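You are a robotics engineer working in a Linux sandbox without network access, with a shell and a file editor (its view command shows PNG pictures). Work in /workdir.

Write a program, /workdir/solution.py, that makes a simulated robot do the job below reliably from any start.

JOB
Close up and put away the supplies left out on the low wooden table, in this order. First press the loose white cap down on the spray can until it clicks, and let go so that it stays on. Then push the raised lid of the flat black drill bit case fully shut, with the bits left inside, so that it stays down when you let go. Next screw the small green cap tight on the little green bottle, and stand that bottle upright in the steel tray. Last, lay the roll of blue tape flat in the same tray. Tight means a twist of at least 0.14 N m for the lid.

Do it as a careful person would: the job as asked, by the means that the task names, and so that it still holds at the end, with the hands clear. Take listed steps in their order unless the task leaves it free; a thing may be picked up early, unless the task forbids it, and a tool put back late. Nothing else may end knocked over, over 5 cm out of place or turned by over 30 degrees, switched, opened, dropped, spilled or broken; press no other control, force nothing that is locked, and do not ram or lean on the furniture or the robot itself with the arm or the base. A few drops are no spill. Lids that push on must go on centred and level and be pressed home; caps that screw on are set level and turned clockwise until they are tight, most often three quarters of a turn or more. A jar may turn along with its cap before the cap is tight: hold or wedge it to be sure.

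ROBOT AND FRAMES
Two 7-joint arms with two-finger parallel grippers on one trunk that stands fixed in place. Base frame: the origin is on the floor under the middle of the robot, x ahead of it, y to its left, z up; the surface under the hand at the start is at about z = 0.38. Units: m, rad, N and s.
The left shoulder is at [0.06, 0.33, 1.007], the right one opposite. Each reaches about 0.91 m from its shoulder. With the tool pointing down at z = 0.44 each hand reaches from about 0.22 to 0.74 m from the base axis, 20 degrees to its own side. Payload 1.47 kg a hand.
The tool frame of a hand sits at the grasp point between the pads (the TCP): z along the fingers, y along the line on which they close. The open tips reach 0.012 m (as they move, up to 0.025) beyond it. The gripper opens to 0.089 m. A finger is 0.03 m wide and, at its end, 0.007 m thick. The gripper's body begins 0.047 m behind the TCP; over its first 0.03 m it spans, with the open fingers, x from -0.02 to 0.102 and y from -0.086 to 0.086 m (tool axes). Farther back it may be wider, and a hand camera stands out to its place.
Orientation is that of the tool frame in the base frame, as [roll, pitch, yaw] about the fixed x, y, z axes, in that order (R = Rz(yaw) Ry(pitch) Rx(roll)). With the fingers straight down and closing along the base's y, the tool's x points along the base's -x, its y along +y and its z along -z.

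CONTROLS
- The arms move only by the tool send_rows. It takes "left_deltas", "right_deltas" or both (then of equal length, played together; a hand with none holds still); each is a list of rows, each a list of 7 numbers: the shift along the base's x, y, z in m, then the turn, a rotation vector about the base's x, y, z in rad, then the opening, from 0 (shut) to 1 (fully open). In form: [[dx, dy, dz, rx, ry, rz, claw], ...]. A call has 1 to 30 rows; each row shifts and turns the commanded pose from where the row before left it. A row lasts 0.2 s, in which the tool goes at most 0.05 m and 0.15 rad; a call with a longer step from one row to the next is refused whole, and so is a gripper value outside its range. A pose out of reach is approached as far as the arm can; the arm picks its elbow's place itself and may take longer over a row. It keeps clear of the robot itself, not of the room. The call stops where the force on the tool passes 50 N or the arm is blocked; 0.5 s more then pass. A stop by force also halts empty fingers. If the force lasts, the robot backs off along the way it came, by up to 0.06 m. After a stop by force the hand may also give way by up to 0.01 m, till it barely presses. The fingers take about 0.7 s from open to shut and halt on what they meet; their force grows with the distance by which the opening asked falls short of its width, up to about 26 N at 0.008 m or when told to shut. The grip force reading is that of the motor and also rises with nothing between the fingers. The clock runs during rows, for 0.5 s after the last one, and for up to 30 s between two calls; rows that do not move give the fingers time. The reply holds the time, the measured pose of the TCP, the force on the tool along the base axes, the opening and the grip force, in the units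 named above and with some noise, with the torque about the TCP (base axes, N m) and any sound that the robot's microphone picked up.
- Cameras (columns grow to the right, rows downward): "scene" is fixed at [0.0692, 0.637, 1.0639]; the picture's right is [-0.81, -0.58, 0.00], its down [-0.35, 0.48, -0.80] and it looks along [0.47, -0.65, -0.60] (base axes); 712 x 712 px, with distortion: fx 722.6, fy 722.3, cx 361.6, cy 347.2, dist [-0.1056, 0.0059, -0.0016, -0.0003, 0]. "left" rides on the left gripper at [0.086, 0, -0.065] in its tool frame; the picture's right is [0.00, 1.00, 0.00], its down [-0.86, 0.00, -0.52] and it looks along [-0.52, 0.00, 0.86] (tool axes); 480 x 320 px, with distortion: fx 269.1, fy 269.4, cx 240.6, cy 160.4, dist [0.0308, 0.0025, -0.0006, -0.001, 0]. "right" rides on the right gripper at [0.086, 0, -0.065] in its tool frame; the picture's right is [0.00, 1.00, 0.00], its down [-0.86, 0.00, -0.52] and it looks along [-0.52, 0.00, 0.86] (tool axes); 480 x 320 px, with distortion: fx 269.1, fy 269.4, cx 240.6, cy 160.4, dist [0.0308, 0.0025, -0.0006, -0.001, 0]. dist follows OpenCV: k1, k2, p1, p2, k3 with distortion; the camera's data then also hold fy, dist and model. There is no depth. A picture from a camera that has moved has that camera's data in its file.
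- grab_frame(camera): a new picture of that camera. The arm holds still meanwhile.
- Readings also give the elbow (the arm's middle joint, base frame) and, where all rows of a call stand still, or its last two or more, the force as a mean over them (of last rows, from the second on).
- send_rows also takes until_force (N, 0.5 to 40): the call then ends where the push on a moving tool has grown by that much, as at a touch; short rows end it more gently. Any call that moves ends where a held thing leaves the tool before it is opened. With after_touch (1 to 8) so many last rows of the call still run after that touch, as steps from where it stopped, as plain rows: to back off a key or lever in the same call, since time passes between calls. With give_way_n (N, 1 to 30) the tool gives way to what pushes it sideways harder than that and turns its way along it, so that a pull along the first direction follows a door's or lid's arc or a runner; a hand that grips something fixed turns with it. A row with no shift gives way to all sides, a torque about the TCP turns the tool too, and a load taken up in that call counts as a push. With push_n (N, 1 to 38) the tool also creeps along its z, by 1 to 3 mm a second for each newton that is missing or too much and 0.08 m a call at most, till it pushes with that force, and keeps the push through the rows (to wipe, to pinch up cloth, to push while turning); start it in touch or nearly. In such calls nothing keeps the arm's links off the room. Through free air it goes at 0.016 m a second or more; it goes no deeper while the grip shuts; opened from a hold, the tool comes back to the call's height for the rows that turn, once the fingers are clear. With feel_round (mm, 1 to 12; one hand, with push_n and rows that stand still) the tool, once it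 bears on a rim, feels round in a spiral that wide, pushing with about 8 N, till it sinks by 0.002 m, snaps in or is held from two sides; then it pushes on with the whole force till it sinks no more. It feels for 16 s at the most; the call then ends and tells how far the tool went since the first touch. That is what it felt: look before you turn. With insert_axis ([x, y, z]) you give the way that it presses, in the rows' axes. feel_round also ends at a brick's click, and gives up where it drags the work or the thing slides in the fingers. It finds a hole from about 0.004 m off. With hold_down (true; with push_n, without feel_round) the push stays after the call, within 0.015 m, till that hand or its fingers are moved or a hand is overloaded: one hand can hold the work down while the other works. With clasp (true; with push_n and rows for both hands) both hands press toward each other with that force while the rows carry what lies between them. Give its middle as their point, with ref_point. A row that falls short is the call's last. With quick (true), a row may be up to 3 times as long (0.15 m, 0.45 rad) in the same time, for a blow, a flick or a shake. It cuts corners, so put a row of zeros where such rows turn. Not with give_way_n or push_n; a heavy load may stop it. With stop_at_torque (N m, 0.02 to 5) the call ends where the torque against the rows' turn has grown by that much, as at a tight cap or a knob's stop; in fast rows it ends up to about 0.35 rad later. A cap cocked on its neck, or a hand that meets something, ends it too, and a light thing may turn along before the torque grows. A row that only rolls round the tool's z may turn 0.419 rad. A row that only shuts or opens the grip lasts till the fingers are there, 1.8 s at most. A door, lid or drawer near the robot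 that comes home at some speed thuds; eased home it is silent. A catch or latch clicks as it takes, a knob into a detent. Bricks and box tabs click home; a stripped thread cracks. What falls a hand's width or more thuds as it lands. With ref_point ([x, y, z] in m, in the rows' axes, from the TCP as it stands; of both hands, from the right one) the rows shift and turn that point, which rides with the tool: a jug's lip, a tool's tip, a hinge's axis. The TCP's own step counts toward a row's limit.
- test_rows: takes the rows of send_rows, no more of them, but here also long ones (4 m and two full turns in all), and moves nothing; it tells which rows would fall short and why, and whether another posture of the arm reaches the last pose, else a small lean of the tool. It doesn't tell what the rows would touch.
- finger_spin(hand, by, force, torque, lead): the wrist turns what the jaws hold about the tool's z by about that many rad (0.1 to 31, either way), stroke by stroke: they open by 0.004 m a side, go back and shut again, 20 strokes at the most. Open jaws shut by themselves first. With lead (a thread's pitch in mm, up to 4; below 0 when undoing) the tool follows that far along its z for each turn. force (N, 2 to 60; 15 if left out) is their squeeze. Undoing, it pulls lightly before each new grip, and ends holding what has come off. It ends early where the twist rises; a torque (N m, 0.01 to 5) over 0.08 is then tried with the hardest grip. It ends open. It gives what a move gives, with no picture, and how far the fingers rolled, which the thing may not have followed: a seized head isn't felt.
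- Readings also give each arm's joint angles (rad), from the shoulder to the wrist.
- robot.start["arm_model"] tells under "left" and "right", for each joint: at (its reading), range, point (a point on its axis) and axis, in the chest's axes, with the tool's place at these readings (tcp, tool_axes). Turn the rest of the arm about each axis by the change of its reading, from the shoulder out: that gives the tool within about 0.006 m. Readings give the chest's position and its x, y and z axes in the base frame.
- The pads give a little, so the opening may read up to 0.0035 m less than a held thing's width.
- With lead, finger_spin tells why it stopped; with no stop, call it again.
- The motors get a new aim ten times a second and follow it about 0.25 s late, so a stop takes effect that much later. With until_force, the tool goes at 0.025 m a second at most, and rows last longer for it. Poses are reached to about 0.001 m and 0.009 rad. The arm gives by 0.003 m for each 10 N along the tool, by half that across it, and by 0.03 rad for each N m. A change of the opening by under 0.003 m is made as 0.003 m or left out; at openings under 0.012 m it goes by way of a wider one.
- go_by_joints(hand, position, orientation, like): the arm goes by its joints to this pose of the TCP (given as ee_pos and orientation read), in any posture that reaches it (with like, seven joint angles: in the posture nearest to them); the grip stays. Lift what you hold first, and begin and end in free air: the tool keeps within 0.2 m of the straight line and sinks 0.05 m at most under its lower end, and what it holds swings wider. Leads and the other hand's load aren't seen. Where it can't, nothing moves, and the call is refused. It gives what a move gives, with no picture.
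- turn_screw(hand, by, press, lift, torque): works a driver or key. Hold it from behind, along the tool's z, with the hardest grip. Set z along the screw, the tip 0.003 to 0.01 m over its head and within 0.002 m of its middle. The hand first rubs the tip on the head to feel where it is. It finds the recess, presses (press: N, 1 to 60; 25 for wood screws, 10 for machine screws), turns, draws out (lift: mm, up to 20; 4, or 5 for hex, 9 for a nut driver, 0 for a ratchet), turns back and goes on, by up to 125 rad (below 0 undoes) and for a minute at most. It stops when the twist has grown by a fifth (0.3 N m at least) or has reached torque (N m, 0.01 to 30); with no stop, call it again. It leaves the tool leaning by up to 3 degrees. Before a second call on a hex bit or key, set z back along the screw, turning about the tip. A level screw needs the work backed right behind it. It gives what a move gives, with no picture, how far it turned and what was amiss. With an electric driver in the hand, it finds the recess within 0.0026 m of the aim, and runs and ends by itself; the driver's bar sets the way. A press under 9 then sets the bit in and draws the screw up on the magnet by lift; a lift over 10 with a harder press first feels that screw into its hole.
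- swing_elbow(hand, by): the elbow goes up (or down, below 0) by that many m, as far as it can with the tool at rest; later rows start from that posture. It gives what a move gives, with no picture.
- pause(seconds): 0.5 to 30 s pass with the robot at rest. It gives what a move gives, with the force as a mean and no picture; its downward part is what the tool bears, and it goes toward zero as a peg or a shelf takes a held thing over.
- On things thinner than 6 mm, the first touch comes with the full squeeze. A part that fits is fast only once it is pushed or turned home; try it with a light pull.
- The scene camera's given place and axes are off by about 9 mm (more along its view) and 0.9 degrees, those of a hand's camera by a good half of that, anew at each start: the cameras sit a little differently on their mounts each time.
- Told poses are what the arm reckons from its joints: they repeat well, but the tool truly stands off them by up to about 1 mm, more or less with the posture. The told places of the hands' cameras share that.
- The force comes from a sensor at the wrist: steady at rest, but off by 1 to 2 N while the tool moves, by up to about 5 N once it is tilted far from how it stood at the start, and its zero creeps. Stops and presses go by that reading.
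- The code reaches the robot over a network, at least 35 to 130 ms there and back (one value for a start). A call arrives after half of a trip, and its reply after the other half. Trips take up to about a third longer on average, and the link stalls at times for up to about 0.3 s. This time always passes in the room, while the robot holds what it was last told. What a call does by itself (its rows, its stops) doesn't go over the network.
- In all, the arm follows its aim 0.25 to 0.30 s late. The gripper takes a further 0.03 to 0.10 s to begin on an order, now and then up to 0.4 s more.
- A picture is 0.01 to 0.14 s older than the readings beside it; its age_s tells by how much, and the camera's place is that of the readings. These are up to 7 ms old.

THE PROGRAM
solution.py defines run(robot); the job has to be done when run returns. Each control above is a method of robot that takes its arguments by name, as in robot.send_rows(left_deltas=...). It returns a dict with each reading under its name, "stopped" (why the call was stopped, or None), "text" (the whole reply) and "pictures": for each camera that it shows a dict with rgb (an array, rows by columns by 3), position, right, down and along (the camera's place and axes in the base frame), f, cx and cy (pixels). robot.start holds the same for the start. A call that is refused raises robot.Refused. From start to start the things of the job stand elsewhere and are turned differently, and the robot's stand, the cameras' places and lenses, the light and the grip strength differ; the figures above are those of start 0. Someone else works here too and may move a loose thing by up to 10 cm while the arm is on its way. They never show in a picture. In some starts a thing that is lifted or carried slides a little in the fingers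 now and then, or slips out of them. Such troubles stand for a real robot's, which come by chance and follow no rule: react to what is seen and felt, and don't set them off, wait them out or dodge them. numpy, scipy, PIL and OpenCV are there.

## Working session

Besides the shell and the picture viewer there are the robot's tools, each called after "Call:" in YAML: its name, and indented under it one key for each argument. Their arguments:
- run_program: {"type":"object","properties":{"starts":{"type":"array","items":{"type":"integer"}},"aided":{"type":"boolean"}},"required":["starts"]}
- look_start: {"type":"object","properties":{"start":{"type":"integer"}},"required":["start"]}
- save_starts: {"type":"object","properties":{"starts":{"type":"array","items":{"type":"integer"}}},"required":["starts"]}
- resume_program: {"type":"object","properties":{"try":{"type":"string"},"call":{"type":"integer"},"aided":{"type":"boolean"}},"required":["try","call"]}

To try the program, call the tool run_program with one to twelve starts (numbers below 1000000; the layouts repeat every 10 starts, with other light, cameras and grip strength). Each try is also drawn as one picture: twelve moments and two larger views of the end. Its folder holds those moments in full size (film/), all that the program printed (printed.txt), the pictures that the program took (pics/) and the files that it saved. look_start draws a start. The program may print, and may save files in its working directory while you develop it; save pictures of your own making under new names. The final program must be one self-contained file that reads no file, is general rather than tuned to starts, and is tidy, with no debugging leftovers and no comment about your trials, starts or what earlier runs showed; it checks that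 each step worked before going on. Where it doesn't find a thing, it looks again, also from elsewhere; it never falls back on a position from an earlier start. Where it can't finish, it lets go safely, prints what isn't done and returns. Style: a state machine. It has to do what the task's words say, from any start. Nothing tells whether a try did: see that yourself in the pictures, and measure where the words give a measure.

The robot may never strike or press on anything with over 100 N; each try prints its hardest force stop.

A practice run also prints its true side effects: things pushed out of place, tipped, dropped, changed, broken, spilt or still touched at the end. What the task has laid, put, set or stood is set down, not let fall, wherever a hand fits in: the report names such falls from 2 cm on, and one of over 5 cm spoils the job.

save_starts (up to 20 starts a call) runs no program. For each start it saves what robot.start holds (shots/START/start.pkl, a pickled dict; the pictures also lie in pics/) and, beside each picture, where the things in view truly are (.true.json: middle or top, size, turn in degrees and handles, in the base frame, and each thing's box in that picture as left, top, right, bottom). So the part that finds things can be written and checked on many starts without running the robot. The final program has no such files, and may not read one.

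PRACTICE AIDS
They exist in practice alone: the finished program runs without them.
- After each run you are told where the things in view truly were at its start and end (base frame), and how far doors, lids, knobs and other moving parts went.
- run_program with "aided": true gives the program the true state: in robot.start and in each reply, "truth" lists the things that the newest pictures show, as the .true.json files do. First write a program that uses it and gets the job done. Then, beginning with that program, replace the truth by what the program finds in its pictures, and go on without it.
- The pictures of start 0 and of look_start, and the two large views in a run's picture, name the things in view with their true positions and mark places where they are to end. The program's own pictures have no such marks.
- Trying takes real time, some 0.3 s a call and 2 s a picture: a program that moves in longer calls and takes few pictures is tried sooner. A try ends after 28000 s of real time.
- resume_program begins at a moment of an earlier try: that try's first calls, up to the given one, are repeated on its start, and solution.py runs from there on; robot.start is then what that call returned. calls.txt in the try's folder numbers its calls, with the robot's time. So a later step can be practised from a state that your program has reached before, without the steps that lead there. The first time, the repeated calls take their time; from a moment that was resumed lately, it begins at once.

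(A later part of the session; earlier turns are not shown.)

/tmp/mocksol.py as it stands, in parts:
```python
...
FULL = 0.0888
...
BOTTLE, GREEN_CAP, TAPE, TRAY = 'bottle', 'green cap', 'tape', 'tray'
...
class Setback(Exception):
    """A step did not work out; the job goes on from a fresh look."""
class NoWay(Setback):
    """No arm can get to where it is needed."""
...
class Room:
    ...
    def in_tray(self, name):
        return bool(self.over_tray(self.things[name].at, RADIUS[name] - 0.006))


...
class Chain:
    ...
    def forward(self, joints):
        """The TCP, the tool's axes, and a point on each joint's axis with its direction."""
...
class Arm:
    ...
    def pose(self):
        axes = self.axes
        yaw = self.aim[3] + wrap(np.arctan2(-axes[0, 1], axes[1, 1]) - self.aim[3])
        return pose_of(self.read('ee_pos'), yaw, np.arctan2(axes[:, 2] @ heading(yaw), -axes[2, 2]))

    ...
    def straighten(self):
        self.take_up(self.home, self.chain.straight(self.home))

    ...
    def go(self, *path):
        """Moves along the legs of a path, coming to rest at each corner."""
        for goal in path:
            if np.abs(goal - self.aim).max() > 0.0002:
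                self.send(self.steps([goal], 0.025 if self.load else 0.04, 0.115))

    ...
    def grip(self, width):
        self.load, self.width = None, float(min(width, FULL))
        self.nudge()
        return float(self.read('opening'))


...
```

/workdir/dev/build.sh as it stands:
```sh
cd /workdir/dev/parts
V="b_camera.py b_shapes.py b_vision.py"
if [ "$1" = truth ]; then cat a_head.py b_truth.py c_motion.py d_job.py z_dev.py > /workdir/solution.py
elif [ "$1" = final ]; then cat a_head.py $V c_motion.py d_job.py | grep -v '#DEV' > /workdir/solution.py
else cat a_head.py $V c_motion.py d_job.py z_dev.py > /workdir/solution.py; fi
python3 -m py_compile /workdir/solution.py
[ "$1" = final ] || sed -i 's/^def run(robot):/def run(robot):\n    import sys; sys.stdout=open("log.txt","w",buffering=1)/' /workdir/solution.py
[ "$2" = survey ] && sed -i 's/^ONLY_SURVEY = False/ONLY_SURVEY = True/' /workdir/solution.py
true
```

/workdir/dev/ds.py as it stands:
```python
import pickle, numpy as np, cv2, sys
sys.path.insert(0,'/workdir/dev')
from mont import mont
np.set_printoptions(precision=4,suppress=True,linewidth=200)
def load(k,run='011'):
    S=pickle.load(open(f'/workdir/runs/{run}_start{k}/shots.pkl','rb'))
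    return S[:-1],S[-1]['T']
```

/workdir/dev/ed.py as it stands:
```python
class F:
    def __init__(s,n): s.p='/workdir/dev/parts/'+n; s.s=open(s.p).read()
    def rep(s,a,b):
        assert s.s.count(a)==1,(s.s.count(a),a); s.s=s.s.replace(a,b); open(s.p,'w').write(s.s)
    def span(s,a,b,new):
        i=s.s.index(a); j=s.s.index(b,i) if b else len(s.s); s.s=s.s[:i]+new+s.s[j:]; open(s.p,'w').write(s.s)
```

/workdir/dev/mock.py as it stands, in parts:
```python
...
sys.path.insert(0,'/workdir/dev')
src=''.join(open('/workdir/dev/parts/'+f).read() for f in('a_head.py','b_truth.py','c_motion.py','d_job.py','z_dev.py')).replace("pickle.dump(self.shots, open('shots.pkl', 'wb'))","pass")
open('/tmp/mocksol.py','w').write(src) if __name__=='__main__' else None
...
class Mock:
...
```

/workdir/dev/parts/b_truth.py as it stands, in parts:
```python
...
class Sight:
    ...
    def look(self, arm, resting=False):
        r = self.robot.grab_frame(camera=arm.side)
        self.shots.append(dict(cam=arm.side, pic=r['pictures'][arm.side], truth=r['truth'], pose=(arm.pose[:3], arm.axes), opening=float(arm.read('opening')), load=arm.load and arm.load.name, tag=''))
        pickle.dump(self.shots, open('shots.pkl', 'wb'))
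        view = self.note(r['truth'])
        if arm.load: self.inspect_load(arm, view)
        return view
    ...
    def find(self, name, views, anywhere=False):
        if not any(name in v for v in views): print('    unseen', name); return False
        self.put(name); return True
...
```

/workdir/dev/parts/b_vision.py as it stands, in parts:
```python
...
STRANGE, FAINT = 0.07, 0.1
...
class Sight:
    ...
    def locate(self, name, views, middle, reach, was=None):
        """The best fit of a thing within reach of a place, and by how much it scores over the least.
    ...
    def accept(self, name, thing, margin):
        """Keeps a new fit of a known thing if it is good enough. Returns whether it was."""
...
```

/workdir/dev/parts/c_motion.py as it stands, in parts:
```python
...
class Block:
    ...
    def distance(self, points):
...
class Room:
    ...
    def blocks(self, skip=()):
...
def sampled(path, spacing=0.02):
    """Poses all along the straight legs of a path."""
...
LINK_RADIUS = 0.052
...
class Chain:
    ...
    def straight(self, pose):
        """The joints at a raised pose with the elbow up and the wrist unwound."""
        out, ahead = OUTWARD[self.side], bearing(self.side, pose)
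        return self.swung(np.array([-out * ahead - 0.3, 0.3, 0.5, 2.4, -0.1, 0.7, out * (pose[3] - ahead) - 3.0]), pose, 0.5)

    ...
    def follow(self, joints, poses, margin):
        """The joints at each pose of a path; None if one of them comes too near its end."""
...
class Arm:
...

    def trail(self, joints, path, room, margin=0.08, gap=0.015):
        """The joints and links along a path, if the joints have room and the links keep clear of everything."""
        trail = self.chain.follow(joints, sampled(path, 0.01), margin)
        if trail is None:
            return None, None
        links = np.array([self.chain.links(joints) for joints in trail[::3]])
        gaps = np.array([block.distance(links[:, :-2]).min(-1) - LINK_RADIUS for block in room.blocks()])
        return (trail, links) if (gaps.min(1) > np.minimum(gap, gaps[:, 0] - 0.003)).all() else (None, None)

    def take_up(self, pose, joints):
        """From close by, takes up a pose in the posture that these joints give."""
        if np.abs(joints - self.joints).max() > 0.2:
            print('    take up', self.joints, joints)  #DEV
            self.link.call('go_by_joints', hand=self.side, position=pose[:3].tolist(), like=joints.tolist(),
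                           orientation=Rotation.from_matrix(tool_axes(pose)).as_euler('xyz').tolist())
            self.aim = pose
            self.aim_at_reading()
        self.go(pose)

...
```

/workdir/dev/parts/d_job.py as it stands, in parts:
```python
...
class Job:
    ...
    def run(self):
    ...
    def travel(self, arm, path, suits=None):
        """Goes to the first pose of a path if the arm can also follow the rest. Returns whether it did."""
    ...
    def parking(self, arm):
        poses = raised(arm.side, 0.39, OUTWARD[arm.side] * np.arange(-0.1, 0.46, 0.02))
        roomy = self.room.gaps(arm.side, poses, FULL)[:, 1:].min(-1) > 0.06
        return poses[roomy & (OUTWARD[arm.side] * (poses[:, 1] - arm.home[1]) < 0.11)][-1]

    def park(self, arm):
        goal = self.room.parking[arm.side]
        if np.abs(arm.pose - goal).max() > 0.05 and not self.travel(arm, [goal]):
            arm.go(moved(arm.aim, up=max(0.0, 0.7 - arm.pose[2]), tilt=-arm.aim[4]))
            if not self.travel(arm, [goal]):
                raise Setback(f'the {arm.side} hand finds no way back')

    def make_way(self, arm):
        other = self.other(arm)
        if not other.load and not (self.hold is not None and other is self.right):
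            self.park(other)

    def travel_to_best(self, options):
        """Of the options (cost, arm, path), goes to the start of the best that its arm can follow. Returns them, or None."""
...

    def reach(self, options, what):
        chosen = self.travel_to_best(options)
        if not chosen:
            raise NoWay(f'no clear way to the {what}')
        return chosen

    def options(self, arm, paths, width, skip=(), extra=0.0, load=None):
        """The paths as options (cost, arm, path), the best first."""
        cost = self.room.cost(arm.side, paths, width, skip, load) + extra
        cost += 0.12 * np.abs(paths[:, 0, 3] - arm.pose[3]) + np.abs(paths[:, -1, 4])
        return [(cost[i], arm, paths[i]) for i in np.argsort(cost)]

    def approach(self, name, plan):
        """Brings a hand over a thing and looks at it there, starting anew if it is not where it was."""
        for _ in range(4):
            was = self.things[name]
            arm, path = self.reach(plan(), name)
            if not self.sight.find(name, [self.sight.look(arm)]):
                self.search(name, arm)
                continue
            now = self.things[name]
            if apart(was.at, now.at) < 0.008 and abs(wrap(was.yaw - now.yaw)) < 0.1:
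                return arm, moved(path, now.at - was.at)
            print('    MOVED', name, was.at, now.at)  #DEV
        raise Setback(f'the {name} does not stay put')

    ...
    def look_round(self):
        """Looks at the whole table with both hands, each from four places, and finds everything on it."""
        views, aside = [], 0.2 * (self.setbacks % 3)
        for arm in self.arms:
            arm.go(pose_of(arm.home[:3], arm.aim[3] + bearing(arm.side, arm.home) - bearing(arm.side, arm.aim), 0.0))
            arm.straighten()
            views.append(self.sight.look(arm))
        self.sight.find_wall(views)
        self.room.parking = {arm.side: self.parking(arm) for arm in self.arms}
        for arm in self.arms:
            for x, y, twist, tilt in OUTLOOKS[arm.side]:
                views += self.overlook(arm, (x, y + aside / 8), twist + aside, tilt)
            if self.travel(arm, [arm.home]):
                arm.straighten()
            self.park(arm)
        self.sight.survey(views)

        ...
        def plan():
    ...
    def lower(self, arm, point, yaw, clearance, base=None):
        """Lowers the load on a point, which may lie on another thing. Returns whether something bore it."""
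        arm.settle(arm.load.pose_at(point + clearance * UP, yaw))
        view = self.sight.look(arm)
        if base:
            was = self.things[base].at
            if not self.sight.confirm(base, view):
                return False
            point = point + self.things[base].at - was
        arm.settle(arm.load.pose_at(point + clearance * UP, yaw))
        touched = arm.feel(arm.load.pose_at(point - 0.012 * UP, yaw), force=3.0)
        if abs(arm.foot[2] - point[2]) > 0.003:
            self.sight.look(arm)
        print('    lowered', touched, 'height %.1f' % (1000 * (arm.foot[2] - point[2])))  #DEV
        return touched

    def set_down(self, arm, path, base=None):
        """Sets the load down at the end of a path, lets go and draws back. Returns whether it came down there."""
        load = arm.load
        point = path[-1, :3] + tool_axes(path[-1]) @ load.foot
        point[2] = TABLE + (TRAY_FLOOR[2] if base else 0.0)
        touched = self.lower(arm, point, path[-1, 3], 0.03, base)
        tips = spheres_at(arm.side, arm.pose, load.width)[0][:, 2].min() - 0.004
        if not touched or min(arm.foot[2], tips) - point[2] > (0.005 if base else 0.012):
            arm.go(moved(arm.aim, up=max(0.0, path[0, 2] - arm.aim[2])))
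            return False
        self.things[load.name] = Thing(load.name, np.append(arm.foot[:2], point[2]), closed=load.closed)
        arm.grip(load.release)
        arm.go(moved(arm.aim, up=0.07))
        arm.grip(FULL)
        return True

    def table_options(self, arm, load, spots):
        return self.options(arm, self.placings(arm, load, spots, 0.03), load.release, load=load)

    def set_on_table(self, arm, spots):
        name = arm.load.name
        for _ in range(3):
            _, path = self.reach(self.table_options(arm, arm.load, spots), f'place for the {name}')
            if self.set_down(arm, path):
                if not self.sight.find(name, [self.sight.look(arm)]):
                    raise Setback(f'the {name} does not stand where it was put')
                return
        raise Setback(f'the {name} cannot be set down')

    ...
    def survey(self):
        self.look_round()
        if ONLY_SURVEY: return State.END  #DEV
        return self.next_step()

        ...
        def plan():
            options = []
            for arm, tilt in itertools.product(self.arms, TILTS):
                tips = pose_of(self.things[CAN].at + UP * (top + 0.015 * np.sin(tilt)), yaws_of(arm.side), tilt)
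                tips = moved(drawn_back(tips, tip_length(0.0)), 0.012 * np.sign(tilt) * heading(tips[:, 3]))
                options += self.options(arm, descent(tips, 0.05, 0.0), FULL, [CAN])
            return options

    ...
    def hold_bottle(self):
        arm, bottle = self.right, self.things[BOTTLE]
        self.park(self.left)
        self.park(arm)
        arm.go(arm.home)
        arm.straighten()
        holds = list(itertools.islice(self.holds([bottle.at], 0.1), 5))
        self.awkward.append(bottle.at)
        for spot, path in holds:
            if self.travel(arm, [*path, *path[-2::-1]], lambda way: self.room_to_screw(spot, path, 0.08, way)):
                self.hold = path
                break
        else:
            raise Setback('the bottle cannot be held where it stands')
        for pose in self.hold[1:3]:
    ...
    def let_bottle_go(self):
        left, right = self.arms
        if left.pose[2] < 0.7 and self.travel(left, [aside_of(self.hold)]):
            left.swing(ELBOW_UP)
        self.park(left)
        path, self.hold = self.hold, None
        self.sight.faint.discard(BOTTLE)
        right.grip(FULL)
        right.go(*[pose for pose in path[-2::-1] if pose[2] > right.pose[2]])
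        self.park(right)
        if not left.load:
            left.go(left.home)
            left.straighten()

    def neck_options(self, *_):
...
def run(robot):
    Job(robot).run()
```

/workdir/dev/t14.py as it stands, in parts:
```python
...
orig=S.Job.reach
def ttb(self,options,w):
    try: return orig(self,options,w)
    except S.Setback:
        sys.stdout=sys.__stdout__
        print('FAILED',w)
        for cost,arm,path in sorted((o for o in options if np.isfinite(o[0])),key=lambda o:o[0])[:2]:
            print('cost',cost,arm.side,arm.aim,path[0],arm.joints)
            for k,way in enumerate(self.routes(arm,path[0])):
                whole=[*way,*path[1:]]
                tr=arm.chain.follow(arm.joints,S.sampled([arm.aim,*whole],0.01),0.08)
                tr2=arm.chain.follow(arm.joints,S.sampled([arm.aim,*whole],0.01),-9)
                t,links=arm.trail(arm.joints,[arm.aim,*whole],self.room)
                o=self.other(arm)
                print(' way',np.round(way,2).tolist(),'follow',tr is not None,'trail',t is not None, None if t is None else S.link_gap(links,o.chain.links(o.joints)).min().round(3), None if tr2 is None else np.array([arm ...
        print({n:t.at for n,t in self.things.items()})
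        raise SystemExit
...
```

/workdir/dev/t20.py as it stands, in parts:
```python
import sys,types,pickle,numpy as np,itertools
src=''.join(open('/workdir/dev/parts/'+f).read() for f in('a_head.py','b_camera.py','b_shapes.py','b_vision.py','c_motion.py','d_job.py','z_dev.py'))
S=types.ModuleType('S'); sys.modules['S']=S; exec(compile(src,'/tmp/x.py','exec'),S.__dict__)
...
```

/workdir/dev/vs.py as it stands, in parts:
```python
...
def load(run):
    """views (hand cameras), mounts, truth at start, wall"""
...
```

View /workdir/pics/m0.png

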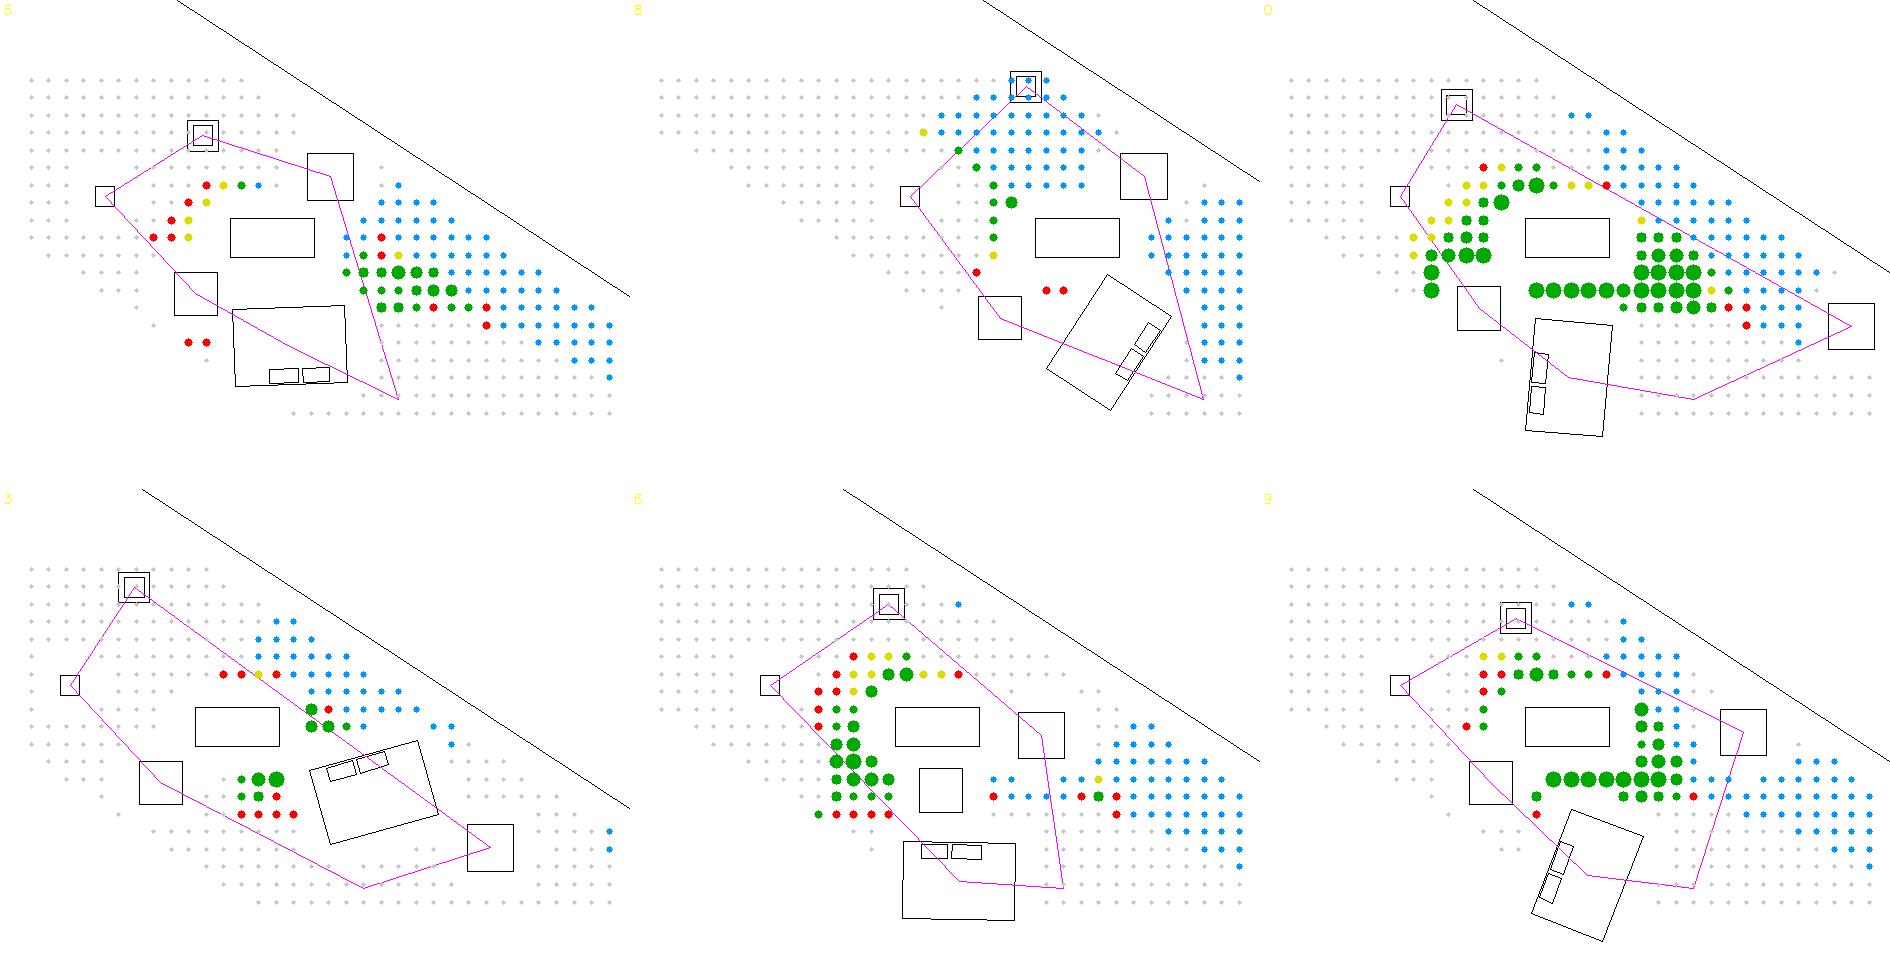

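```bash
cd /workdir/dev; cat parts/b_truth.py; for s in 109 118 10; do echo == $s; python3 t14.py $s x 2>&1 | cut -c1-330 | head -14; done
```

```text
import pickle
class Sight:
    """truth stand-in"""
    NAMES = {'spray can': CAN, 'empty oil bottle': BOTTLE, 'insulating tape': TAPE, 'parts tray': TRAY, 'drill bit case': CASE}
    def __init__(self, robot, room):
        self.robot, self.room, self.T, self.shots = robot, room, {}, []
        for c, p in robot.start['pictures'].items(): self.shots.append(dict(cam=c, pic=p, truth=robot.start['truth'], tag='start', pose=None if c=='scene' else (np.array(robot.start[c+'_ee_pos']), Rotation.from_euler('xyz', robot.start[c+'_orientation']).as_matrix()), opening=robot.start.get(c+'_opening')))
        self.note(robot.start['truth']); self.first = True; self.faint = set(); self.rng = np.random.default_rng(1)
    def note(self, truth):
        seen = {}
        for t in truth:
            n = t['name']
            n = (WHITE_CAP if t['size'][0] > 0.05 else GREEN_CAP) if n == 'lid' else self.NAMES.get(n, n)
            if n in RADIUS and n in self.T and (apart(t['centre'], self.T[n]['centre']) > 0.004 or abs(t['tilt'] - self.T[n]['tilt']) > 1): print('    truth', n, t['centre'], 'tilt', t['tilt'])
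            self.T[n] = seen[n] = t
        return seen
    def look(self, arm, resting=False):
        r = self.robot.grab_frame(camera=arm.side)
        self.shots.append(dict(cam=arm.side, pic=r['pictures'][arm.side], truth=r['truth'], pose=(arm.pose[:3], arm.axes), opening=float(arm.read('opening')), load=arm.load and arm.load.name, tag=''))
        pickle.dump(self.shots, open('shots.pkl', 'wb'))
        view = self.note(r['truth'])
        if arm.load: self.inspect_load(arm, view)
        return view
    def confirm(self, name, view, within=0.006):
        was = self.room.things[name]
        return self.find(name, [view]) and apart(was.at, self.room.things[name].at) < 0.006
    def find(self, name, views, anywhere=False):
        if not any(name in v for v in views): print('    unseen', name); return False
        self.put(name); return True
    def put(self, name):
        t = self.T[name]; th = Thing(name, np.array([*t['centre'][:2], max(t['foot_top_z'][0], TABLE)]))
        if name == TRAY:
            th.yaw = np.radians(t['yaw']); self.room.bolts = np.array([[[-0.048, 0.042, .012], [-0.024, 0.042, .012]], [[-0.004, 0.042, .012], [0.024, 0.042, .012]]])
        if name == CASE:
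            th.yaw = np.radians(t['yaw'] + 90); th.lid = np.radians(self.T['drill bit case lid']['now']); th.closed = th.lid < 0.03
        for a, b in ((CAN, WHITE_CAP), (BOTTLE, GREEN_CAP)):
            on = apart(self.T[a]['centre'], self.T[b]['centre']) < 0.012 and abs(self.T[b]['foot_top_z'][0] - self.T[a]['foot_top_z'][0] - CAP_SEAT[a]) < 0.006
            if name == a: th.closed = on
            if name == b and on: self.room.things.pop(name, None); return
        if t.get('tilt', 0) > 8: print('    FALLEN', name, t); raise SystemExit
        th.at[:2] += self.rng.normal(0, 0.0007, 2); th.yaw += self.rng.normal(0, 0.008)
        self.room.things[name] = th
    def survey(self, views):
        for n in (CAN, WHITE_CAP, CASE, BOTTLE, GREEN_CAP, TAPE, TRAY): self.put(n)
        if self.first:
            self.first = False
            self.room.footprints = [t.at for t in self.room.things.values()]
    def find_wall(self, views):
        if self.first:
            A = -0.579; self.room.wall = (A, 0.614 + (np.array(self.T['drill bit case lid']['pivot'][:2]) - [0.538, 0.06]) @ heading(A)[:2] - 0.01)
    def inspect_load(self, arm, view):
        t = view.get(arm.load.name)
        if t:
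            foot = (np.array(t['centre']) - UP * t['size'][2] / 2 - arm.pose[:3]) @ arm.axes
            print('    in hand', arm.load.name, 'change', foot - arm.load.foot, 'tilt', t['tilt'])
            if np.abs(foot - arm.load.foot).max() > 0.0015: arm.load.foot = foot
== 109
FAILED spray can
cost 1.3997084423608128 right [ 0.2797 -0.1699  0.443  -2.85    0.45  ] [ 0.4493 -0.3695  0.625  -0.9     0.45  ] [ 0.246  1.285  0.164  2.055 -0.502  0.295  0.553]
 way [[0.28, -0.17, 0.62, -2.85, 0.45], [0.45, -0.37, 0.63, -0.9, 0.45], [0.45, -0.37, 0.63, -0.9, 0.45]] follow True trail False None [2.81 0.77 2.66 0.7  0.89 1.95 2.49]
 way [[0.28, -0.17, 0.62, -2.85, 0.45], [0.34, -0.3, 0.62, -1.83, 0.45], [0.45, -0.37, 0.63, -0.9, 0.45], [0.45, -0.37, 0.63, -0.9, 0.45]] follow True trail False None [2.81 0.77 2.66 0.65 0.88 1.95 2.49]
 way [[0.28, -0.17, 0.65, -2.85, 0.45], [0.45, -0.37, 0.65, -0.9, 0.45], [0.45, -0.37, 0.63, -0.9, 0.45]] follow True trail False None [2.81 0.77 2.59 0.65 0.9  1.95 2.49]
 way [[0.28, -0.17, 0.65, -2.85, 0.45], [0.34, -0.3, 0.65, -1.83, 0.45], [0.45, -0.37, 0.65, -0.9, 0.45], [0.45, -0.37, 0.63, -0.9, 0.45]] follow True trail False None [2.81 0.77 2.59 0.6  0.9  1.95 2.49]
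 way [[0.28, -0.17, 0.68, -2.85, 0.45], [0.45, -0.37, 0.68, -0.9, 0.45], [0.45, -0.37, 0.63, -0.9, 0.45]] follow True trail False None [2.81 0.77 2.5  0.62 0.9  1.95 2.48]
 way [[0.28, -0.17, 0.68, -2.85, 0.45], [0.34, -0.3, 0.68, -1.83, 0.45], [0.45, -0.37, 0.68, -0.9, 0.45], [0.45, -0.37, 0.63, -0.9, 0.45]] follow True trail False None [2.81 0.77 2.5  0.55 0.9  1.95 2.48]
 way [[0.28, -0.17, 0.71, -2.85, 0.45], [0.45, -0.37, 0.71, -0.9, 0.45], [0.45, -0.37, 0.63, -0.9, 0.45]] follow True trail False None [2.7  0.77 2.42 0.6  0.9  1.95 2.33]
 way [[0.28, -0.17, 0.71, -2.85, 0.45], [0.34, -0.3, 0.71, -1.83, 0.45], [0.45, -0.37, 0.71, -0.9, 0.45], [0.45, -0.37, 0.63, -0.9, 0.45]] follow True trail False None [2.7  0.77 2.42 0.51 0.9  1.95 2.33]
 way [[0.28, -0.17, 0.59, -2.85, 0.45], [0.58, -0.06, 0.61, -1.9, 0.45], [0.45, -0.37, 0.63, -0.9, 0.45], [0.45, -0.37, 0.63, -0.9, 0.45]] follow True trail False None [2.67 0.74 2.69 0.75 0.89 1.83 2.49]
cost 1.4245845257073255 right [ 0.2797 -0.1699  0.443  -2.85    0.45  ] [ 0.4493 -0.3695  0.625  -0.75    0.45  ] [ 0.246  1.285  0.164  2.055 -0.502  0.295  0.553]
 way [[0.28, -0.17, 0.62, -2.85, 0.45], [0.45, -0.37, 0.63, -0.75, 0.45], [0.45, -0.37, 0.63, -0.75, 0.45]] follow True trail True 0.346 [2.81 0.77 2.66 0.7  0.71 1.95 2.49]
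 way [[0.28, -0.17, 0.62, -2.85, 0.45], [0.34, -0.3, 0.62, -1.75, 0.45], [0.45, -0.37, 0.63, -0.75, 0.45], [0.45, -0.37, 0.63, -0.75, 0.45]] follow True trail True 0.35 [2.81 0.77 2.66 0.64 0.7  1.95 2.49]
== 118
FAILED spray can
cost 0.7991031678128051 right [ 0.2797 -0.3699  0.443  -3.      0.15  ] [ 0.5534 -0.3689  0.625  -1.05    0.15  ] [ 0.065  1.342 -0.223  2.347 -0.479 -0.435  0.281]
 way [[0.28, -0.37, 0.62, -3.0, 0.15], [0.55, -0.37, 0.62, -1.05, 0.15], [0.55, -0.37, 0.62, -1.05, 0.15]] follow True trail False None [2.67 0.72 2.78 0.34 1.96 1.22 1.72]
 way [[0.28, -0.37, 0.62, -3.0, 0.15], [0.34, -0.36, 0.62, -2.57, 0.15], [0.55, -0.37, 0.62, -1.05, 0.15], [0.55, -0.37, 0.62, -1.05, 0.15]] follow True trail False None [2.67 0.72 2.78 0.34 1.96 1.22 1.72]
 way [[0.28, -0.37, 0.65, -3.0, 0.15], [0.55, -0.37, 0.65, -1.05, 0.15], [0.55, -0.37, 0.62, -1.05, 0.15]] follow True trail False None [2.62 0.72 2.73 0.29 1.94 1.22 1.67]
 way [[0.28, -0.37, 0.65, -3.0, 0.15], [0.34, -0.36, 0.65, -2.57, 0.15], [0.55, -0.37, 0.65, -1.05, 0.15], [0.55, -0.37, 0.62, -1.05, 0.15]] follow True trail False None [2.62 0.72 2.73 0.29 1.95 1.22 1.67]
 way [[0.28, -0.37, 0.68, -3.0, 0.15], [0.55, -0.37, 0.68, -1.05, 0.15], [0.55, -0.37, 0.62, -1.05, 0.15]] follow True trail False None [2.57 0.72 2.66 0.23 1.93 1.22 1.62]
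 way [[0.28, -0.37, 0.68, -3.0, 0.15], [0.34, -0.36, 0.68, -2.57, 0.15], [0.55, -0.37, 0.68, -1.05, 0.15], [0.55, -0.37, 0.62, -1.05, 0.15]] follow True trail False None [2.57 0.72 2.66 0.23 1.94 1.22 1.62]
 way [[0.28, -0.37, 0.71, -3.0, 0.15], [0.55, -0.37, 0.71, -1.05, 0.15], [0.55, -0.37, 0.62, -1.05, 0.15]] follow True trail False None [2.52 0.72 2.6  0.18 1.94 1.22 1.56]
 way [[0.28, -0.37, 0.71, -3.0, 0.15], [0.34, -0.36, 0.71, -2.57, 0.15], [0.55, -0.37, 0.71, -1.05, 0.15], [0.55, -0.37, 0.62, -1.05, 0.15]] follow True trail False None [2.52 0.72 2.6  0.18 1.94 1.22 1.56]
 way [[0.28, -0.37, 0.59, -3.0, 0.15], [0.58, -0.12, 0.61, -1.81, 0.15], [0.55, -0.37, 0.62, -1.05, 0.15], [0.55, -0.37, 0.62, -1.05, 0.15]] follow True trail False None [2.66 0.72 2.73 0.4  1.95 1.22 1.72]
 way [[0.28, -0.37, 0.59, -3.0, 0.15], [0.58, -0.06, 0.61, -1.87, 0.15], [0.55, -0.37, 0.62, -1.05, 0.15], [0.55, -0.37, 0.62, -1.05, 0.15]] follow True trail False None [2.67 0.72 2.72 0.4  1.95 1.22 1.72]
cost 0.8297299091558714 right [ 0.2797 -0.3699  0.443  -3.      0.15  ] [ 0.5534 -0.3689  0.625  -0.9     0.15  ] [ 0.065  1.342 -0.223  2.347 -0.479 -0.435  0.281]
 way [[0.28, -0.37, 0.62, -3.0, 0.15], [0.55, -0.37, 0.62, -0.9, 0.15], [0.55, -0.37, 0.62, -0.9, 0.15]] follow True trail False None [2.65 0.72 2.78 0.34 1.91 1.22 1.59]
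== 10
FAILED spray can
cost 0.74213893426506 right [ 0.2797 -0.1699  0.443  -2.55    0.15  ] [ 0.3492 -0.4793  0.625  -1.05    0.15  ] [ 0.665  1.277 -0.113  2.247 -0.462 -0.255  0.472]
 way [[0.28, -0.17, 0.62, -2.55, 0.15], [0.35, -0.48, 0.62, -1.05, 0.15], [0.35, -0.48, 0.62, -1.05, 0.15]] follow True trail False None [2.39 0.76 2.08 0.43 1.86 0.84 1.91]
 way [[0.28, -0.17, 0.62, -2.55, 0.15], [0.34, -0.24, 0.62, -2.13, 0.15], [0.35, -0.48, 0.62, -1.05, 0.15], [0.35, -0.48, 0.62, -1.05, 0.15]] follow True trail False None [2.39 0.78 2.09 0.47 1.79 0.85 1.89]
 way [[0.28, -0.17, 0.65, -2.55, 0.15], [0.35, -0.48, 0.65, -1.05, 0.15], [0.35, -0.48, 0.62, -1.05, 0.15]] follow True trail False None [2.39 0.78 2.06 0.38 1.59 0.89 1.83]
 way [[0.28, -0.17, 0.65, -2.55, 0.15], [0.34, -0.24, 0.65, -2.13, 0.15], [0.35, -0.48, 0.65, -1.05, 0.15], [0.35, -0.48, 0.62, -1.05, 0.15]] follow True trail False None [2.39 0.78 2.54 0.43 0.67 1.4  2.58]
 way [[0.28, -0.17, 0.68, -2.55, 0.15], [0.35, -0.48, 0.68, -1.05, 0.15], [0.35, -0.48, 0.62, -1.05, 0.15]] follow True trail False None [2.3  0.78 2.67 0.32 0.77 1.4  1.82]
 way [[0.28, -0.17, 0.68, -2.55, 0.15], [0.34, -0.24, 0.68, -2.13, 0.15], [0.35, -0.48, 0.68, -1.05, 0.15], [0.35, -0.48, 0.62, -1.05, 0.15]] follow True trail False None [2.3  0.78 2.72 0.38 0.76 1.4  1.82]
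 way [[0.28, -0.17, 0.59, -2.55, 0.15], [0.52, -0.12, 0.61, -1.98, 0.15], [0.35, -0.48, 0.62, -1.05, 0.15], [0.35, -0.48, 0.62, -1.05, 0.15]] follow True trail False None [2.39 0.78 2.64 0.53 0.64 1.4  2.44]
 way [[0.28, -0.17, 0.71, -2.55, 0.15], [0.35, -0.48, 0.71, -1.05, 0.15], [0.35, -0.48, 0.62, -1.05, 0.15]] follow True trail False None [2.3  0.78 2.61 0.25 0.76 1.4  1.39]
 way [[0.28, -0.17, 0.59, -2.55, 0.15], [0.4, 0.0, 0.6, -2.1, 0.15], [0.35, -0.48, 0.62, -1.05, 0.15], [0.35, -0.48, 0.62, -1.05, 0.15]] follow True trail False None [2.39 0.76 2.07 0.53 1.56 0.83 1.91]
 way [[0.28, -0.17, 0.71, -2.55, 0.15], [0.34, -0.24, 0.71, -2.13, 0.15], [0.35, -0.48, 0.71, -1.05, 0.15], [0.35, -0.48, 0.62, -1.05, 0.15]] follow True trail False None [2.3  0.78 2.61 0.33 0.76 1.4  1.39]
cost 0.7962460905694628 right [ 0.2797 -0.1699  0.443  -2.55    0.15  ] [ 0.3493 -0.4793  0.625  -0.9     0.15  ] [ 0.665  1.277 -0.113  2.247 -0.462 -0.255  0.472]
 way [[0.28, -0.17, 0.62, -2.55, 0.15], [0.35, -0.48, 0.62, -0.9, 0.15], [0.35, -0.48, 0.62, -0.9, 0.15]] follow True trail False None [2.38 0.71 2.04 0.43 1.89 0.76 1.78]
```

```bash
cd /workdir/dev; cat > /tmp/e1.py <<'EOF'
import sys; sys.path.insert(0,'/workdir/dev')
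from ed import F
f=F('d_job.py')
f.span('    def reach(self, options, what):','    def options(self','''    def unwind(self, *arms):
        """Parks both hands, and gives these arms their plain posture."""
        for arm in sorted(self.arms, key=lambda arm: -arm.pose[2]):
            self.park(arm)
        for arm in arms:
            arm.go(arm.home)
            arm.straighten()

    def reach(self, plan, what):
        """Goes to the start of the best of a plan's options, if need be by way of the arms' plain posture."""
        chosen = self.travel_to_best(plan())
        if not chosen and self.hold is None:
            print('  setback (note) unwind', what)  #DEV
            self.unwind(*self.arms)
            chosen = self.travel_to_best(plan())
        if not chosen:
            raise NoWay(f'no clear way to the {what}')
        return chosen

''')
f.rep("arm, path = self.reach(plan(), name)","arm, path = self.reach(plan, name)")
f.rep("""        arm.grip(FULL)
        return True

    def table_options""","""        arm.grip(FULL)
        view = self.sight.look(arm)
        if base:
            self.sight.find(base, [view])
        if not self.sight.find(load.name, [view], expected=True):
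            raise Setback(f'the {load.name} is not where it was put')
        return True

    def table_options""")
f.rep("""            _, path = self.reach(self.table_options(arm, arm.load, spots), f'place for the {name}')
            if self.set_down(arm, path):
                if not self.sight.find(name, [self.sight.look(arm)]):
                    raise Setback(f'the {name} does not stand where it was put')
                return
""","""            _, path = self.reach(lambda: self.table_options(arm, arm.load, spots), f'place for the {name}')
            if self.set_down(arm, path):
                return
""")
f.rep("""                view = self.sight.look(arm)
                self.sight.find(TRAY, [view])
                if not self.sight.find(name, [view]) or not self.room.in_tray(name):
""","""                if not self.room.in_tray(name):
""")
f.rep("""        self.park(self.left)
        self.park(arm)
        arm.go(arm.home)
        arm.straighten()
        holds =""","""        self.unwind(arm)
        holds =""")
f.rep("""        self.park(right)
        if not left.load:
            left.go(left.home)
            left.straighten()
""","""        self.unwind(left)
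""")
f.rep("""        for arm in self.arms:
            self.park(arm)
        self.look_round()
        if self.open""","""        self.unwind()
        self.look_round()
        if self.open""")
f=F('b_vision.py')
f.span('    def find(self, name, views, anywhere=False):','    def survey(','''    def find(self, name, views, anywhere=False, expected=False):
        """Looks for a thing where it was and then all round there. Returns whether it was found.

        A thing is expected where the hand has just left it; there a faint likeness will do.
        """
        was = self.things[name]
        thing, margin = self.locate(name, views, was.at, 0.012, was)
        fits = [(thing, margin + FAINT * expected)]
        if anywhere or margin < STRANGE + FAINT * (name in self.faint):
            fits.append(self.locate(name, views, was.at, 0.15))
        return self.accept(name, *max(fits, key=lambda fit: fit[1]))

''')
f=F('b_truth.py')
f.rep("def find(self, name, views, anywhere=False):","def find(self, name, views, anywhere=False, expected=False):")
EOF
python3 /tmp/e1.py; sed -i 's/def ttb(self,options,w):/def ttb(self,plan,w):/; s/try: return orig(self,options,w)/try: return orig(self,plan,w)/; s/        print(.FAILED.,w)/        print("FAILED",w); options=plan()/' t14.py; cat > mk1.sh <<'EOF'
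# mock on listed seeds
OMP_NUM_THREADS=1 python3 - "$@" <<'PY' 2>&1 | sed -E 's/ -?[0-9]+\.[0-9]+(r[0-9]+)?//g; s/setback \(note\) swing dev//; s/-?[0-9.]+,,\]//g' | cut -c1-260
import sys,subprocess
subprocess.run('python3 mock.py 0 0',shell=True)
import mock
from multiprocessing import Pool
with Pool(2) as p:
    for r in p.imap(mock.one,[int(x) for x in sys.argv[1:]]): print(r,flush=True)
PY
EOF
sh mk1.sh 109 118 10 25 46 86 34 85 58 43 64
```

```text
109 DONE t=299 scoot=148@150 arms=62 calls=181 cpu=17 setback (note) unwind spray can | 
118 DONE t=295 scoot=71@176 arms=32 calls=179 cpu=23 setback (note) unwind spray can
10 DONE t=311 scoot=154@124 arms=43 calls=184 cpu=20 setback (note) unwind spray can
25 DONE t=303 scoot=161@246 arms=46 calls=184 cpu=22 setback (note) unwind spray can
46 DONE t=311 scoot=97@162 arms=69 calls=195 cpu=31 setback (note) unwind spray can
86 DONE t=305 scoot=155@142 arms=28 calls=189 cpu=19 setback (note) unwind spray can
34 DONE t=307 scoot=171@139 arms=63 calls=190 cpu=13 
85 FAIL t=233 scoot=208@157 arms=40 calls=153 cpu=9  | setback: the right hand finds no way back | setback: the right hand finds no way back | setback: the right hand finds no way back | setback: the right hand finds no wa
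58 DONE t=311 scoot=50@96 arms=35 calls=191 cpu=11 
43 DONE t=296 scoot=177@143 arms=47 calls=184 cpu=11 
64 DONE t=303 scoot=160@128 arms=29 calls=191 cpu=20 setback (note) unwind tape
```

```bash
cd /workdir/dev; grep -n -B14 -A6 -m1 "finds no way" /tmp/mock85.txt | cut -c1-220; grep -n -A8 "^hold bottle" /tmp/mock85.txt | cut -c1-220 | head -30; grep "swing dev" /tmp/mock109.txt
```

```text
202-    l 199.4 [0.52, 0.0904, 0.65] yaw 3.04 tilt 0.00 F [0, 0, 0] Tz 0 o 0.04 q [-0.4, 1.2, 1.0, 1.9, -1.3, 0.9, 1.2] 
203-    take up [-0.441  1.203  0.995  1.882 -1.337  0.936  1.153] [-0.1282  0.9108  0.5975  1.9242 -0.9049  0.6006  0.9764]
204-    l 201.4 [0.52, 0.0904, 0.65] yaw 3.04 tilt 0.00 F [0, 0, 0] Tz 0 o 0.04 q [-0.1, 0.9, 0.6, 1.9, -0.9, 0.6, 1.0] 
205-    l 202.1 [0.52, 0.0903, 0.65] yaw 3.04 tilt 0.00 F [0, 0, 0] Tz 0 o 0.04 q [-0.1, 0.9, 0.6, 1.9, -0.9, 0.6, 1.0] 
206-    take up [-0.128  0.911  0.598  1.924 -0.905  0.6    0.976] [ 0.2606  0.7764  0.2     1.9782 -0.3488  0.4196  0.6243]
207-    l 204.1 [0.52, 0.0904, 0.65] yaw 3.04 tilt 0.00 F [0, 0, 0] Tz 0 o 0.04 q [0.3, 0.8, 0.2, 2.0, -0.3, 0.4, 0.6] 
208-    l 204.8 [0.52, 0.0903, 0.65] yaw 3.04 tilt 0.00 F [0, 0, 0] Tz 0 o 0.04 q [0.3, 0.8, 0.2, 2.0, -0.3, 0.4, 0.6] 
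209-    l 209.5 [0.39, 0.38, 0.78] yaw 0.70 tilt 0.00 F [0, 0, 0] Tz 0 o 0.04 q [-1.2, -0.1, 1.0, 2.7, 0.2, 0.5, -2.7] 
210-    r 210.2 [0.4522, -0.1096, 0.4549] yaw -0.10 tilt 0.96 F [0, 0, 0] Tz 0 o 0.0888 q [1.3, 1.5, -0.4, 1.8, -2.1, 0.6, 0.4] 
211-    r 210.9 [0.4273, -0.1071, 0.4649] yaw -0.10 tilt 0.96 F [0, 0, 0] Tz 0 o 0.0888 q [1.4, 1.5, -0.4, 1.9, -2.0, 0.6, 0.4] 
212-    r 211.8 [0.4224, -0.1066, 0.5349] yaw -0.10 tilt 0.81 F [0, 0, 0] Tz 0 o 0.0888 q [1.4, 1.2, -0.5, 2.1, -2.3, 0.5, 0.5] 
213-    r 212.7 [0.4224, -0.1066, 0.5949] yaw -0.10 tilt 0.71 F [0, 0, 0] Tz 0 o 0.0888 q [1.3, 1.0, -0.5, 2.2, -2.4, 0.3, 0.4] 
214-    r 214.4 [0.4224, -0.1066, 0.6449] yaw -0.70 tilt 0.61 F [0, 0, 0] Tz 0 o 0.0888 q [1.8, 1.6, -1.2, 1.9, -1.9, -0.8, 0.8] 
215-    r 216.1 [0.4224, -0.1066, 0.7] yaw -0.70 tilt 0.00 F [0, 0, 0] Tz 0 o 0.0888 q [1.3, 1.2, -1.1, 1.9, -1.9, -1.0, 0.3] 
216:  setback: the right hand finds no way back
217-recover
218-    l 216.8 [0.39, 0.38, 0.78] yaw 0.70 tilt 0.00 F [0, 0, 0] Tz 0 o 0.052000000000000005 q [-1.2, -0.1, 1.0, 2.7, 0.2, 0.5, -2.7] 
219-    r 217.5 [0.4224, -0.1066, 0.7] yaw -0.70 tilt 0.00 F [0, 0, 0] Tz 0 o 0.0888 q [1.3, 1.2, -1.1, 1.9, -1.9, -1.0, 0.3] 
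220-    l 218.2 [0.39, 0.38, 0.78] yaw 0.70 tilt 0.00 F [0, 0, 0] Tz 0 o 0.0888 q [-1.2, -0.1, 1.0, 2.7, 0.2, 0.5, -2.7] 
221-  setback: the right hand finds no way back
222-recover
118:hold bottle
119-    l 117.3 [0.466, -0.1062, 0.6399] yaw -2.38 tilt 0.30 F [0, 0, 0] Tz 0 o 0.0888 q [0.9, 1.0, -0.2, 1.5, 0.7, 0.7, 1.0] 
120-    l 122.6 [0.4009, 0.3105, 0.7599] yaw 1.16 tilt 0.04 F [0, 0, 0] Tz 0 o 0.0888 q [0.3, 0.0, -0.3, 2.7, -0.1, 0.4, -1.8] 
121-    l 123.9 [0.39, 0.38, 0.7799] yaw 0.70 tilt 0.00 F [0, 0, 0] Tz 0 o 0.0888 q [0.2, -0.0, -0.4, 2.7, -0.0, 0.4, -2.6] 
122-    r 125.0 [0.42, -0.128, 0.76] yaw -0.04 tilt 0.20 F [0, 0, 0] Tz 0 o 0.0888 q [-0.2, 0.4, 0.7, 2.3, -0.2, 0.7, -2.5] 
123-    take up [-0.24   0.405  0.701  2.292 -0.248  0.731 -2.458] [-0.0349  0.3514  0.5     2.2959 -0.1095  0.7153 -2.5599]
124-    r 127.0 [0.42, -0.128, 0.76] yaw -0.04 tilt 0.20 F [0, 0, 0] Tz 0 o 0.0888 q [-0.0, 0.4, 0.5, 2.3, -0.1, 0.7, -2.6] 
125-    hold [ 0.462  -0.1106  0.38   -0.1005  0.96  ] cost 1.84 rank 5
126-    hold [ 0.462  -0.1106  0.38   -0.1755  0.96  ] cost 2.23 rank 9
  setback (note) swing dev 0.065
```

```bash
cd /workdir/dev; cat > /tmp/e1.py <<'EOF'
import sys; sys.path.insert(0,'/workdir/dev')
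from ed import F
f=F('d_job.py')
f.rep("""            if not self.travel(arm, [goal]):
                raise Setback(f'the {arm.side} hand finds no way back')
""","""            if not self.travel(arm, [goal]):
                print('  setback (note) by joints')  #DEV
                joints = arm.chain.straight(goal)
                if arm.swept(np.linspace(arm.joints, joints, 60), self.room, 0.015) is None:
                    raise Setback(f'the {arm.side} hand finds no way back')
                arm.take_up(goal, joints)
""")
f=F('c_motion.py')
f.span("    def trail(self, joints, path, room","    def take_up(",'''    def swept(self, trail, room, gap):
        """The links along a trail of joints, if they keep clear of everything."""
        links = np.array([self.chain.links(joints) for joints in trail[::3]])
        gaps = np.array([block.distance(links[:, :-2]).min(-1) - LINK_RADIUS for block in room.blocks()])
        return links if (gaps.min(1) > np.minimum(gap, gaps[:, 0] - 0.003)).all() else None

    def trail(self, joints, path, room, margin=0.08, gap=0.015):
        """The joints and links along a path, if the joints have room and the links keep clear of everything."""
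        trail = self.chain.follow(joints, sampled(path, 0.01), margin)
        links = None if trail is None else self.swept(trail, room, gap)
        return (None, None) if links is None else (trail, links)

''')
f.rep('''"""From close by, takes up a pose in the posture that these joints give."""''','''"""Takes up a pose in free air, in the posture that these joints give."""''')
EOF
python3 /tmp/e1.py; sh mk1.sh 85 8; grep "swing dev" /tmp/mock85.txt; sh build.sh vision
```

```text
85 FAIL t=233 scoot=208@157 arms=40 calls=153 cpu=9  | setback (note) by joints | setback: the right hand finds no way back | setback (note) by joints | setback: the right hand finds no way back | setback (note) by joints 
8 DONE t=287 scoot=71@168 arms=34 calls=176 cpu=11 
  setback (note) swing dev 0.069
```

```bash
cd /workdir/dev; cat > /tmp/t.py <<'EOF'
import sys; sys.path.insert(0,'/workdir/dev')
import mock,numpy as np,io,contextlib; S=mock.S
m=mock.Mock(85); J=S.Job(m)
with contextlib.redirect_stdout(io.StringIO()): J.look_round()
arm=J.right; q=np.array([1.3, 1.2, -1.1, 1.9, -1.9, -1.0, 0.3]); goal=J.room.parking['right']; qq=arm.chain.straight(goal); print(goal,qq)
for x in np.linspace(q,qq,11):
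    L=arm.chain.links(x); print(arm.chain.forward(x)[0], [round(float(b.distance(L[:-2]).min()-.052),3) for b in J.room.blocks()[:2]])
goal=arm.home; qq=arm.chain.straight(goal); print(goal,qq)
for x in np.linspace(q,qq,11):
    L=arm.chain.links(x); print(arm.chain.forward(x)[0], [round(float(b.distance(L[:-2]).min()-.052),3) for b in J.room.blocks()[:2]])
EOF
python3 /tmp/t.py; sed -n 126,140p /tmp/mock85.txt | cut -c1-200
```

```text
[ 0.39   -0.22    0.78   -0.2282  0.    ] [-0.1777 -0.0038  0.5     2.689   0.0042  0.4561 -2.5948]
[ 0.4149 -0.1224  0.6818] [0.293, 0.073]
[ 0.4354 -0.1019  0.6644] [0.303, 0.049]
[ 0.4621 -0.0882  0.6638] [0.299, 0.029]
[ 0.4894 -0.086   0.6747] [0.284, 0.019]
[ 0.5111 -0.0953  0.692 ] [0.273, 0.017]
[ 0.5221 -0.1131  0.7118] [0.268, 0.022]
[ 0.5198 -0.1352  0.7317] [0.268, 0.031]
[ 0.5039 -0.1584  0.7498] [0.272, 0.044]
[ 0.4756 -0.1807  0.7647] [0.277, 0.062]
[ 0.4368 -0.2012  0.775 ] [0.28, 0.082]
[ 0.39 -0.22  0.78] [0.28, 0.106]
[ 0.42   -0.128   0.76   -0.0387 -0.2   ] [-0.0349  0.3514  0.5     2.2959 -0.1095  0.7153 -2.5599]
[ 0.4149 -0.1224  0.6818] [0.293, 0.073]
[ 0.4413 -0.1001  0.6544] [0.299, 0.057]
[ 0.4717 -0.0839  0.6425] [0.294, 0.04]
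[ 0.5019 -0.0779  0.642 ] [0.289, 0.03]
[ 0.5264 -0.0824  0.649 ] [0.28, 0.025]
[ 0.5404 -0.0943  0.6602] [0.277, 0.025]
[ 0.541  -0.1089  0.6743] [0.279, 0.027]
[ 0.5279 -0.1217  0.6911] [0.286, 0.033]
[ 0.5019 -0.1296  0.7108] [0.297, 0.041]
[ 0.4652 -0.1316  0.7339] [0.31, 0.052]
[ 0.42  -0.128  0.76 ] [0.323, 0.067]
    hold [ 0.462  -0.1106  0.38   -0.1755  0.96  ] cost 2.23 rank 9
    hold [ 0.462  -0.1106  0.38   -0.2505  0.96  ] cost 3.02 rank 13
    hold [ 0.462  -0.1106  0.38   -0.4005  0.87  ] cost 4.66 rank 15
    hold [ 0.462  -0.1106  0.38   -0.3255  0.96  ] cost 5.14 rank 16
    r 129.5 [0.4224, -0.1066, 0.6449] yaw -0.70 tilt 0.61 F [0, 0, 0] Tz 0 o 0.0888 q [1.3, 0.8, -0.5, 2.3, -1.0, 0.3, -0.6] 
    r 131.2 [0.4224, -0.1066, 0.5949] yaw -0.10 tilt 0.71 F [0, 0, 0] Tz 0 o 0.0888 q [1.3, 1.0, -0.5, 2.2, -2.4, 0.3, 0.4] 
    r 132.1 [0.4224, -0.1066, 0.5349] yaw -0.10 tilt 0.81 F [0, 0, 0] Tz 0 o 0.0888 q [1.4, 1.2, -0.5, 2.1, -2.3, 0.5, 0.5] 
    r 136.8 [0.4522, -0.1096, 0.4549] yaw -0.10 tilt 0.96 F [0, 0, 0] Tz 0 o 0.0888 q [1.3, 1.5, -0.4, 1.8, -2.1, 0.6, 0.4] 
    r 137.5 [0.4522, -0.1096, 0.4549] yaw -0.10 tilt 0.96 F [0, 0, 0] Tz 0 o 0.044 q [1.3, 1.5, -0.4, 1.8, -2.1, 0.6, 0.4] 
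fetch green cap
      grasp left 0.0 cost 0.38 yaws 0.75 3.04 (np.float64(0.13), array([ 1.1,  0.9, -0.6,  1.9,  0.9,  0.6, -0.2]))
    try left cost 0.38 [0.5695 0.2999 0.4085 0.75   0.    ]
    l 139.4 [0.5695, 0.2999, 0.6399] yaw 0.75 tilt 0.00 F [0, 0, 0] Tz 0 o 0.0888 q [0.2, 0.8, -0.2, 2.0, 0.3, 0.4, -2.5] 
    l 140.9 [0.5695, 0.2999, 0.4784] yaw 0.75 tilt 0.00 F [0, 0, 0] Tz 0 o 0.0888 q [0.2, 1.3, -0.1, 1.7, 0.3, 0.2, -2.6] 
    l 143.0 [0.5692, 0.3001, 0.4434] yaw 0.75 tilt 0.00 F [0, 0, 0] Tz 0 o 0.052000000000000005 q [0.2, 1.4, -0.1, 1.6, 0.3, 0.2, -2.6] 
```

```bash
cd /workdir/dev; cat > /tmp/e1.py <<'EOF'
import sys; sys.path.insert(0,'/workdir/dev')
from ed import F
f=F('d_job.py')
f.rep("""                joints = arm.chain.straight(goal)
                if arm.swept(np.linspace(arm.joints, joints, 60), self.room, 0.015) is None:
                    raise Setback(f'the {arm.side} hand finds no way back')
                arm.take_up(goal, joints)
""","""                if arm.swept(np.linspace(arm.joints, arm.chain.straight(arm.home), 60), self.room, 0.01) is None:
                    raise Setback(f'the {arm.side} hand finds no way back')
                arm.straighten()
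                arm.go(goal)
""")
EOF
python3 /tmp/e1.py; sh mk1.sh 85; sh build.sh vision
```

```text
85 DONE t=313 scoot=208@157 arms=40 calls=184 cpu=14  | setback (note) by joints | setback (note) swing dev
```

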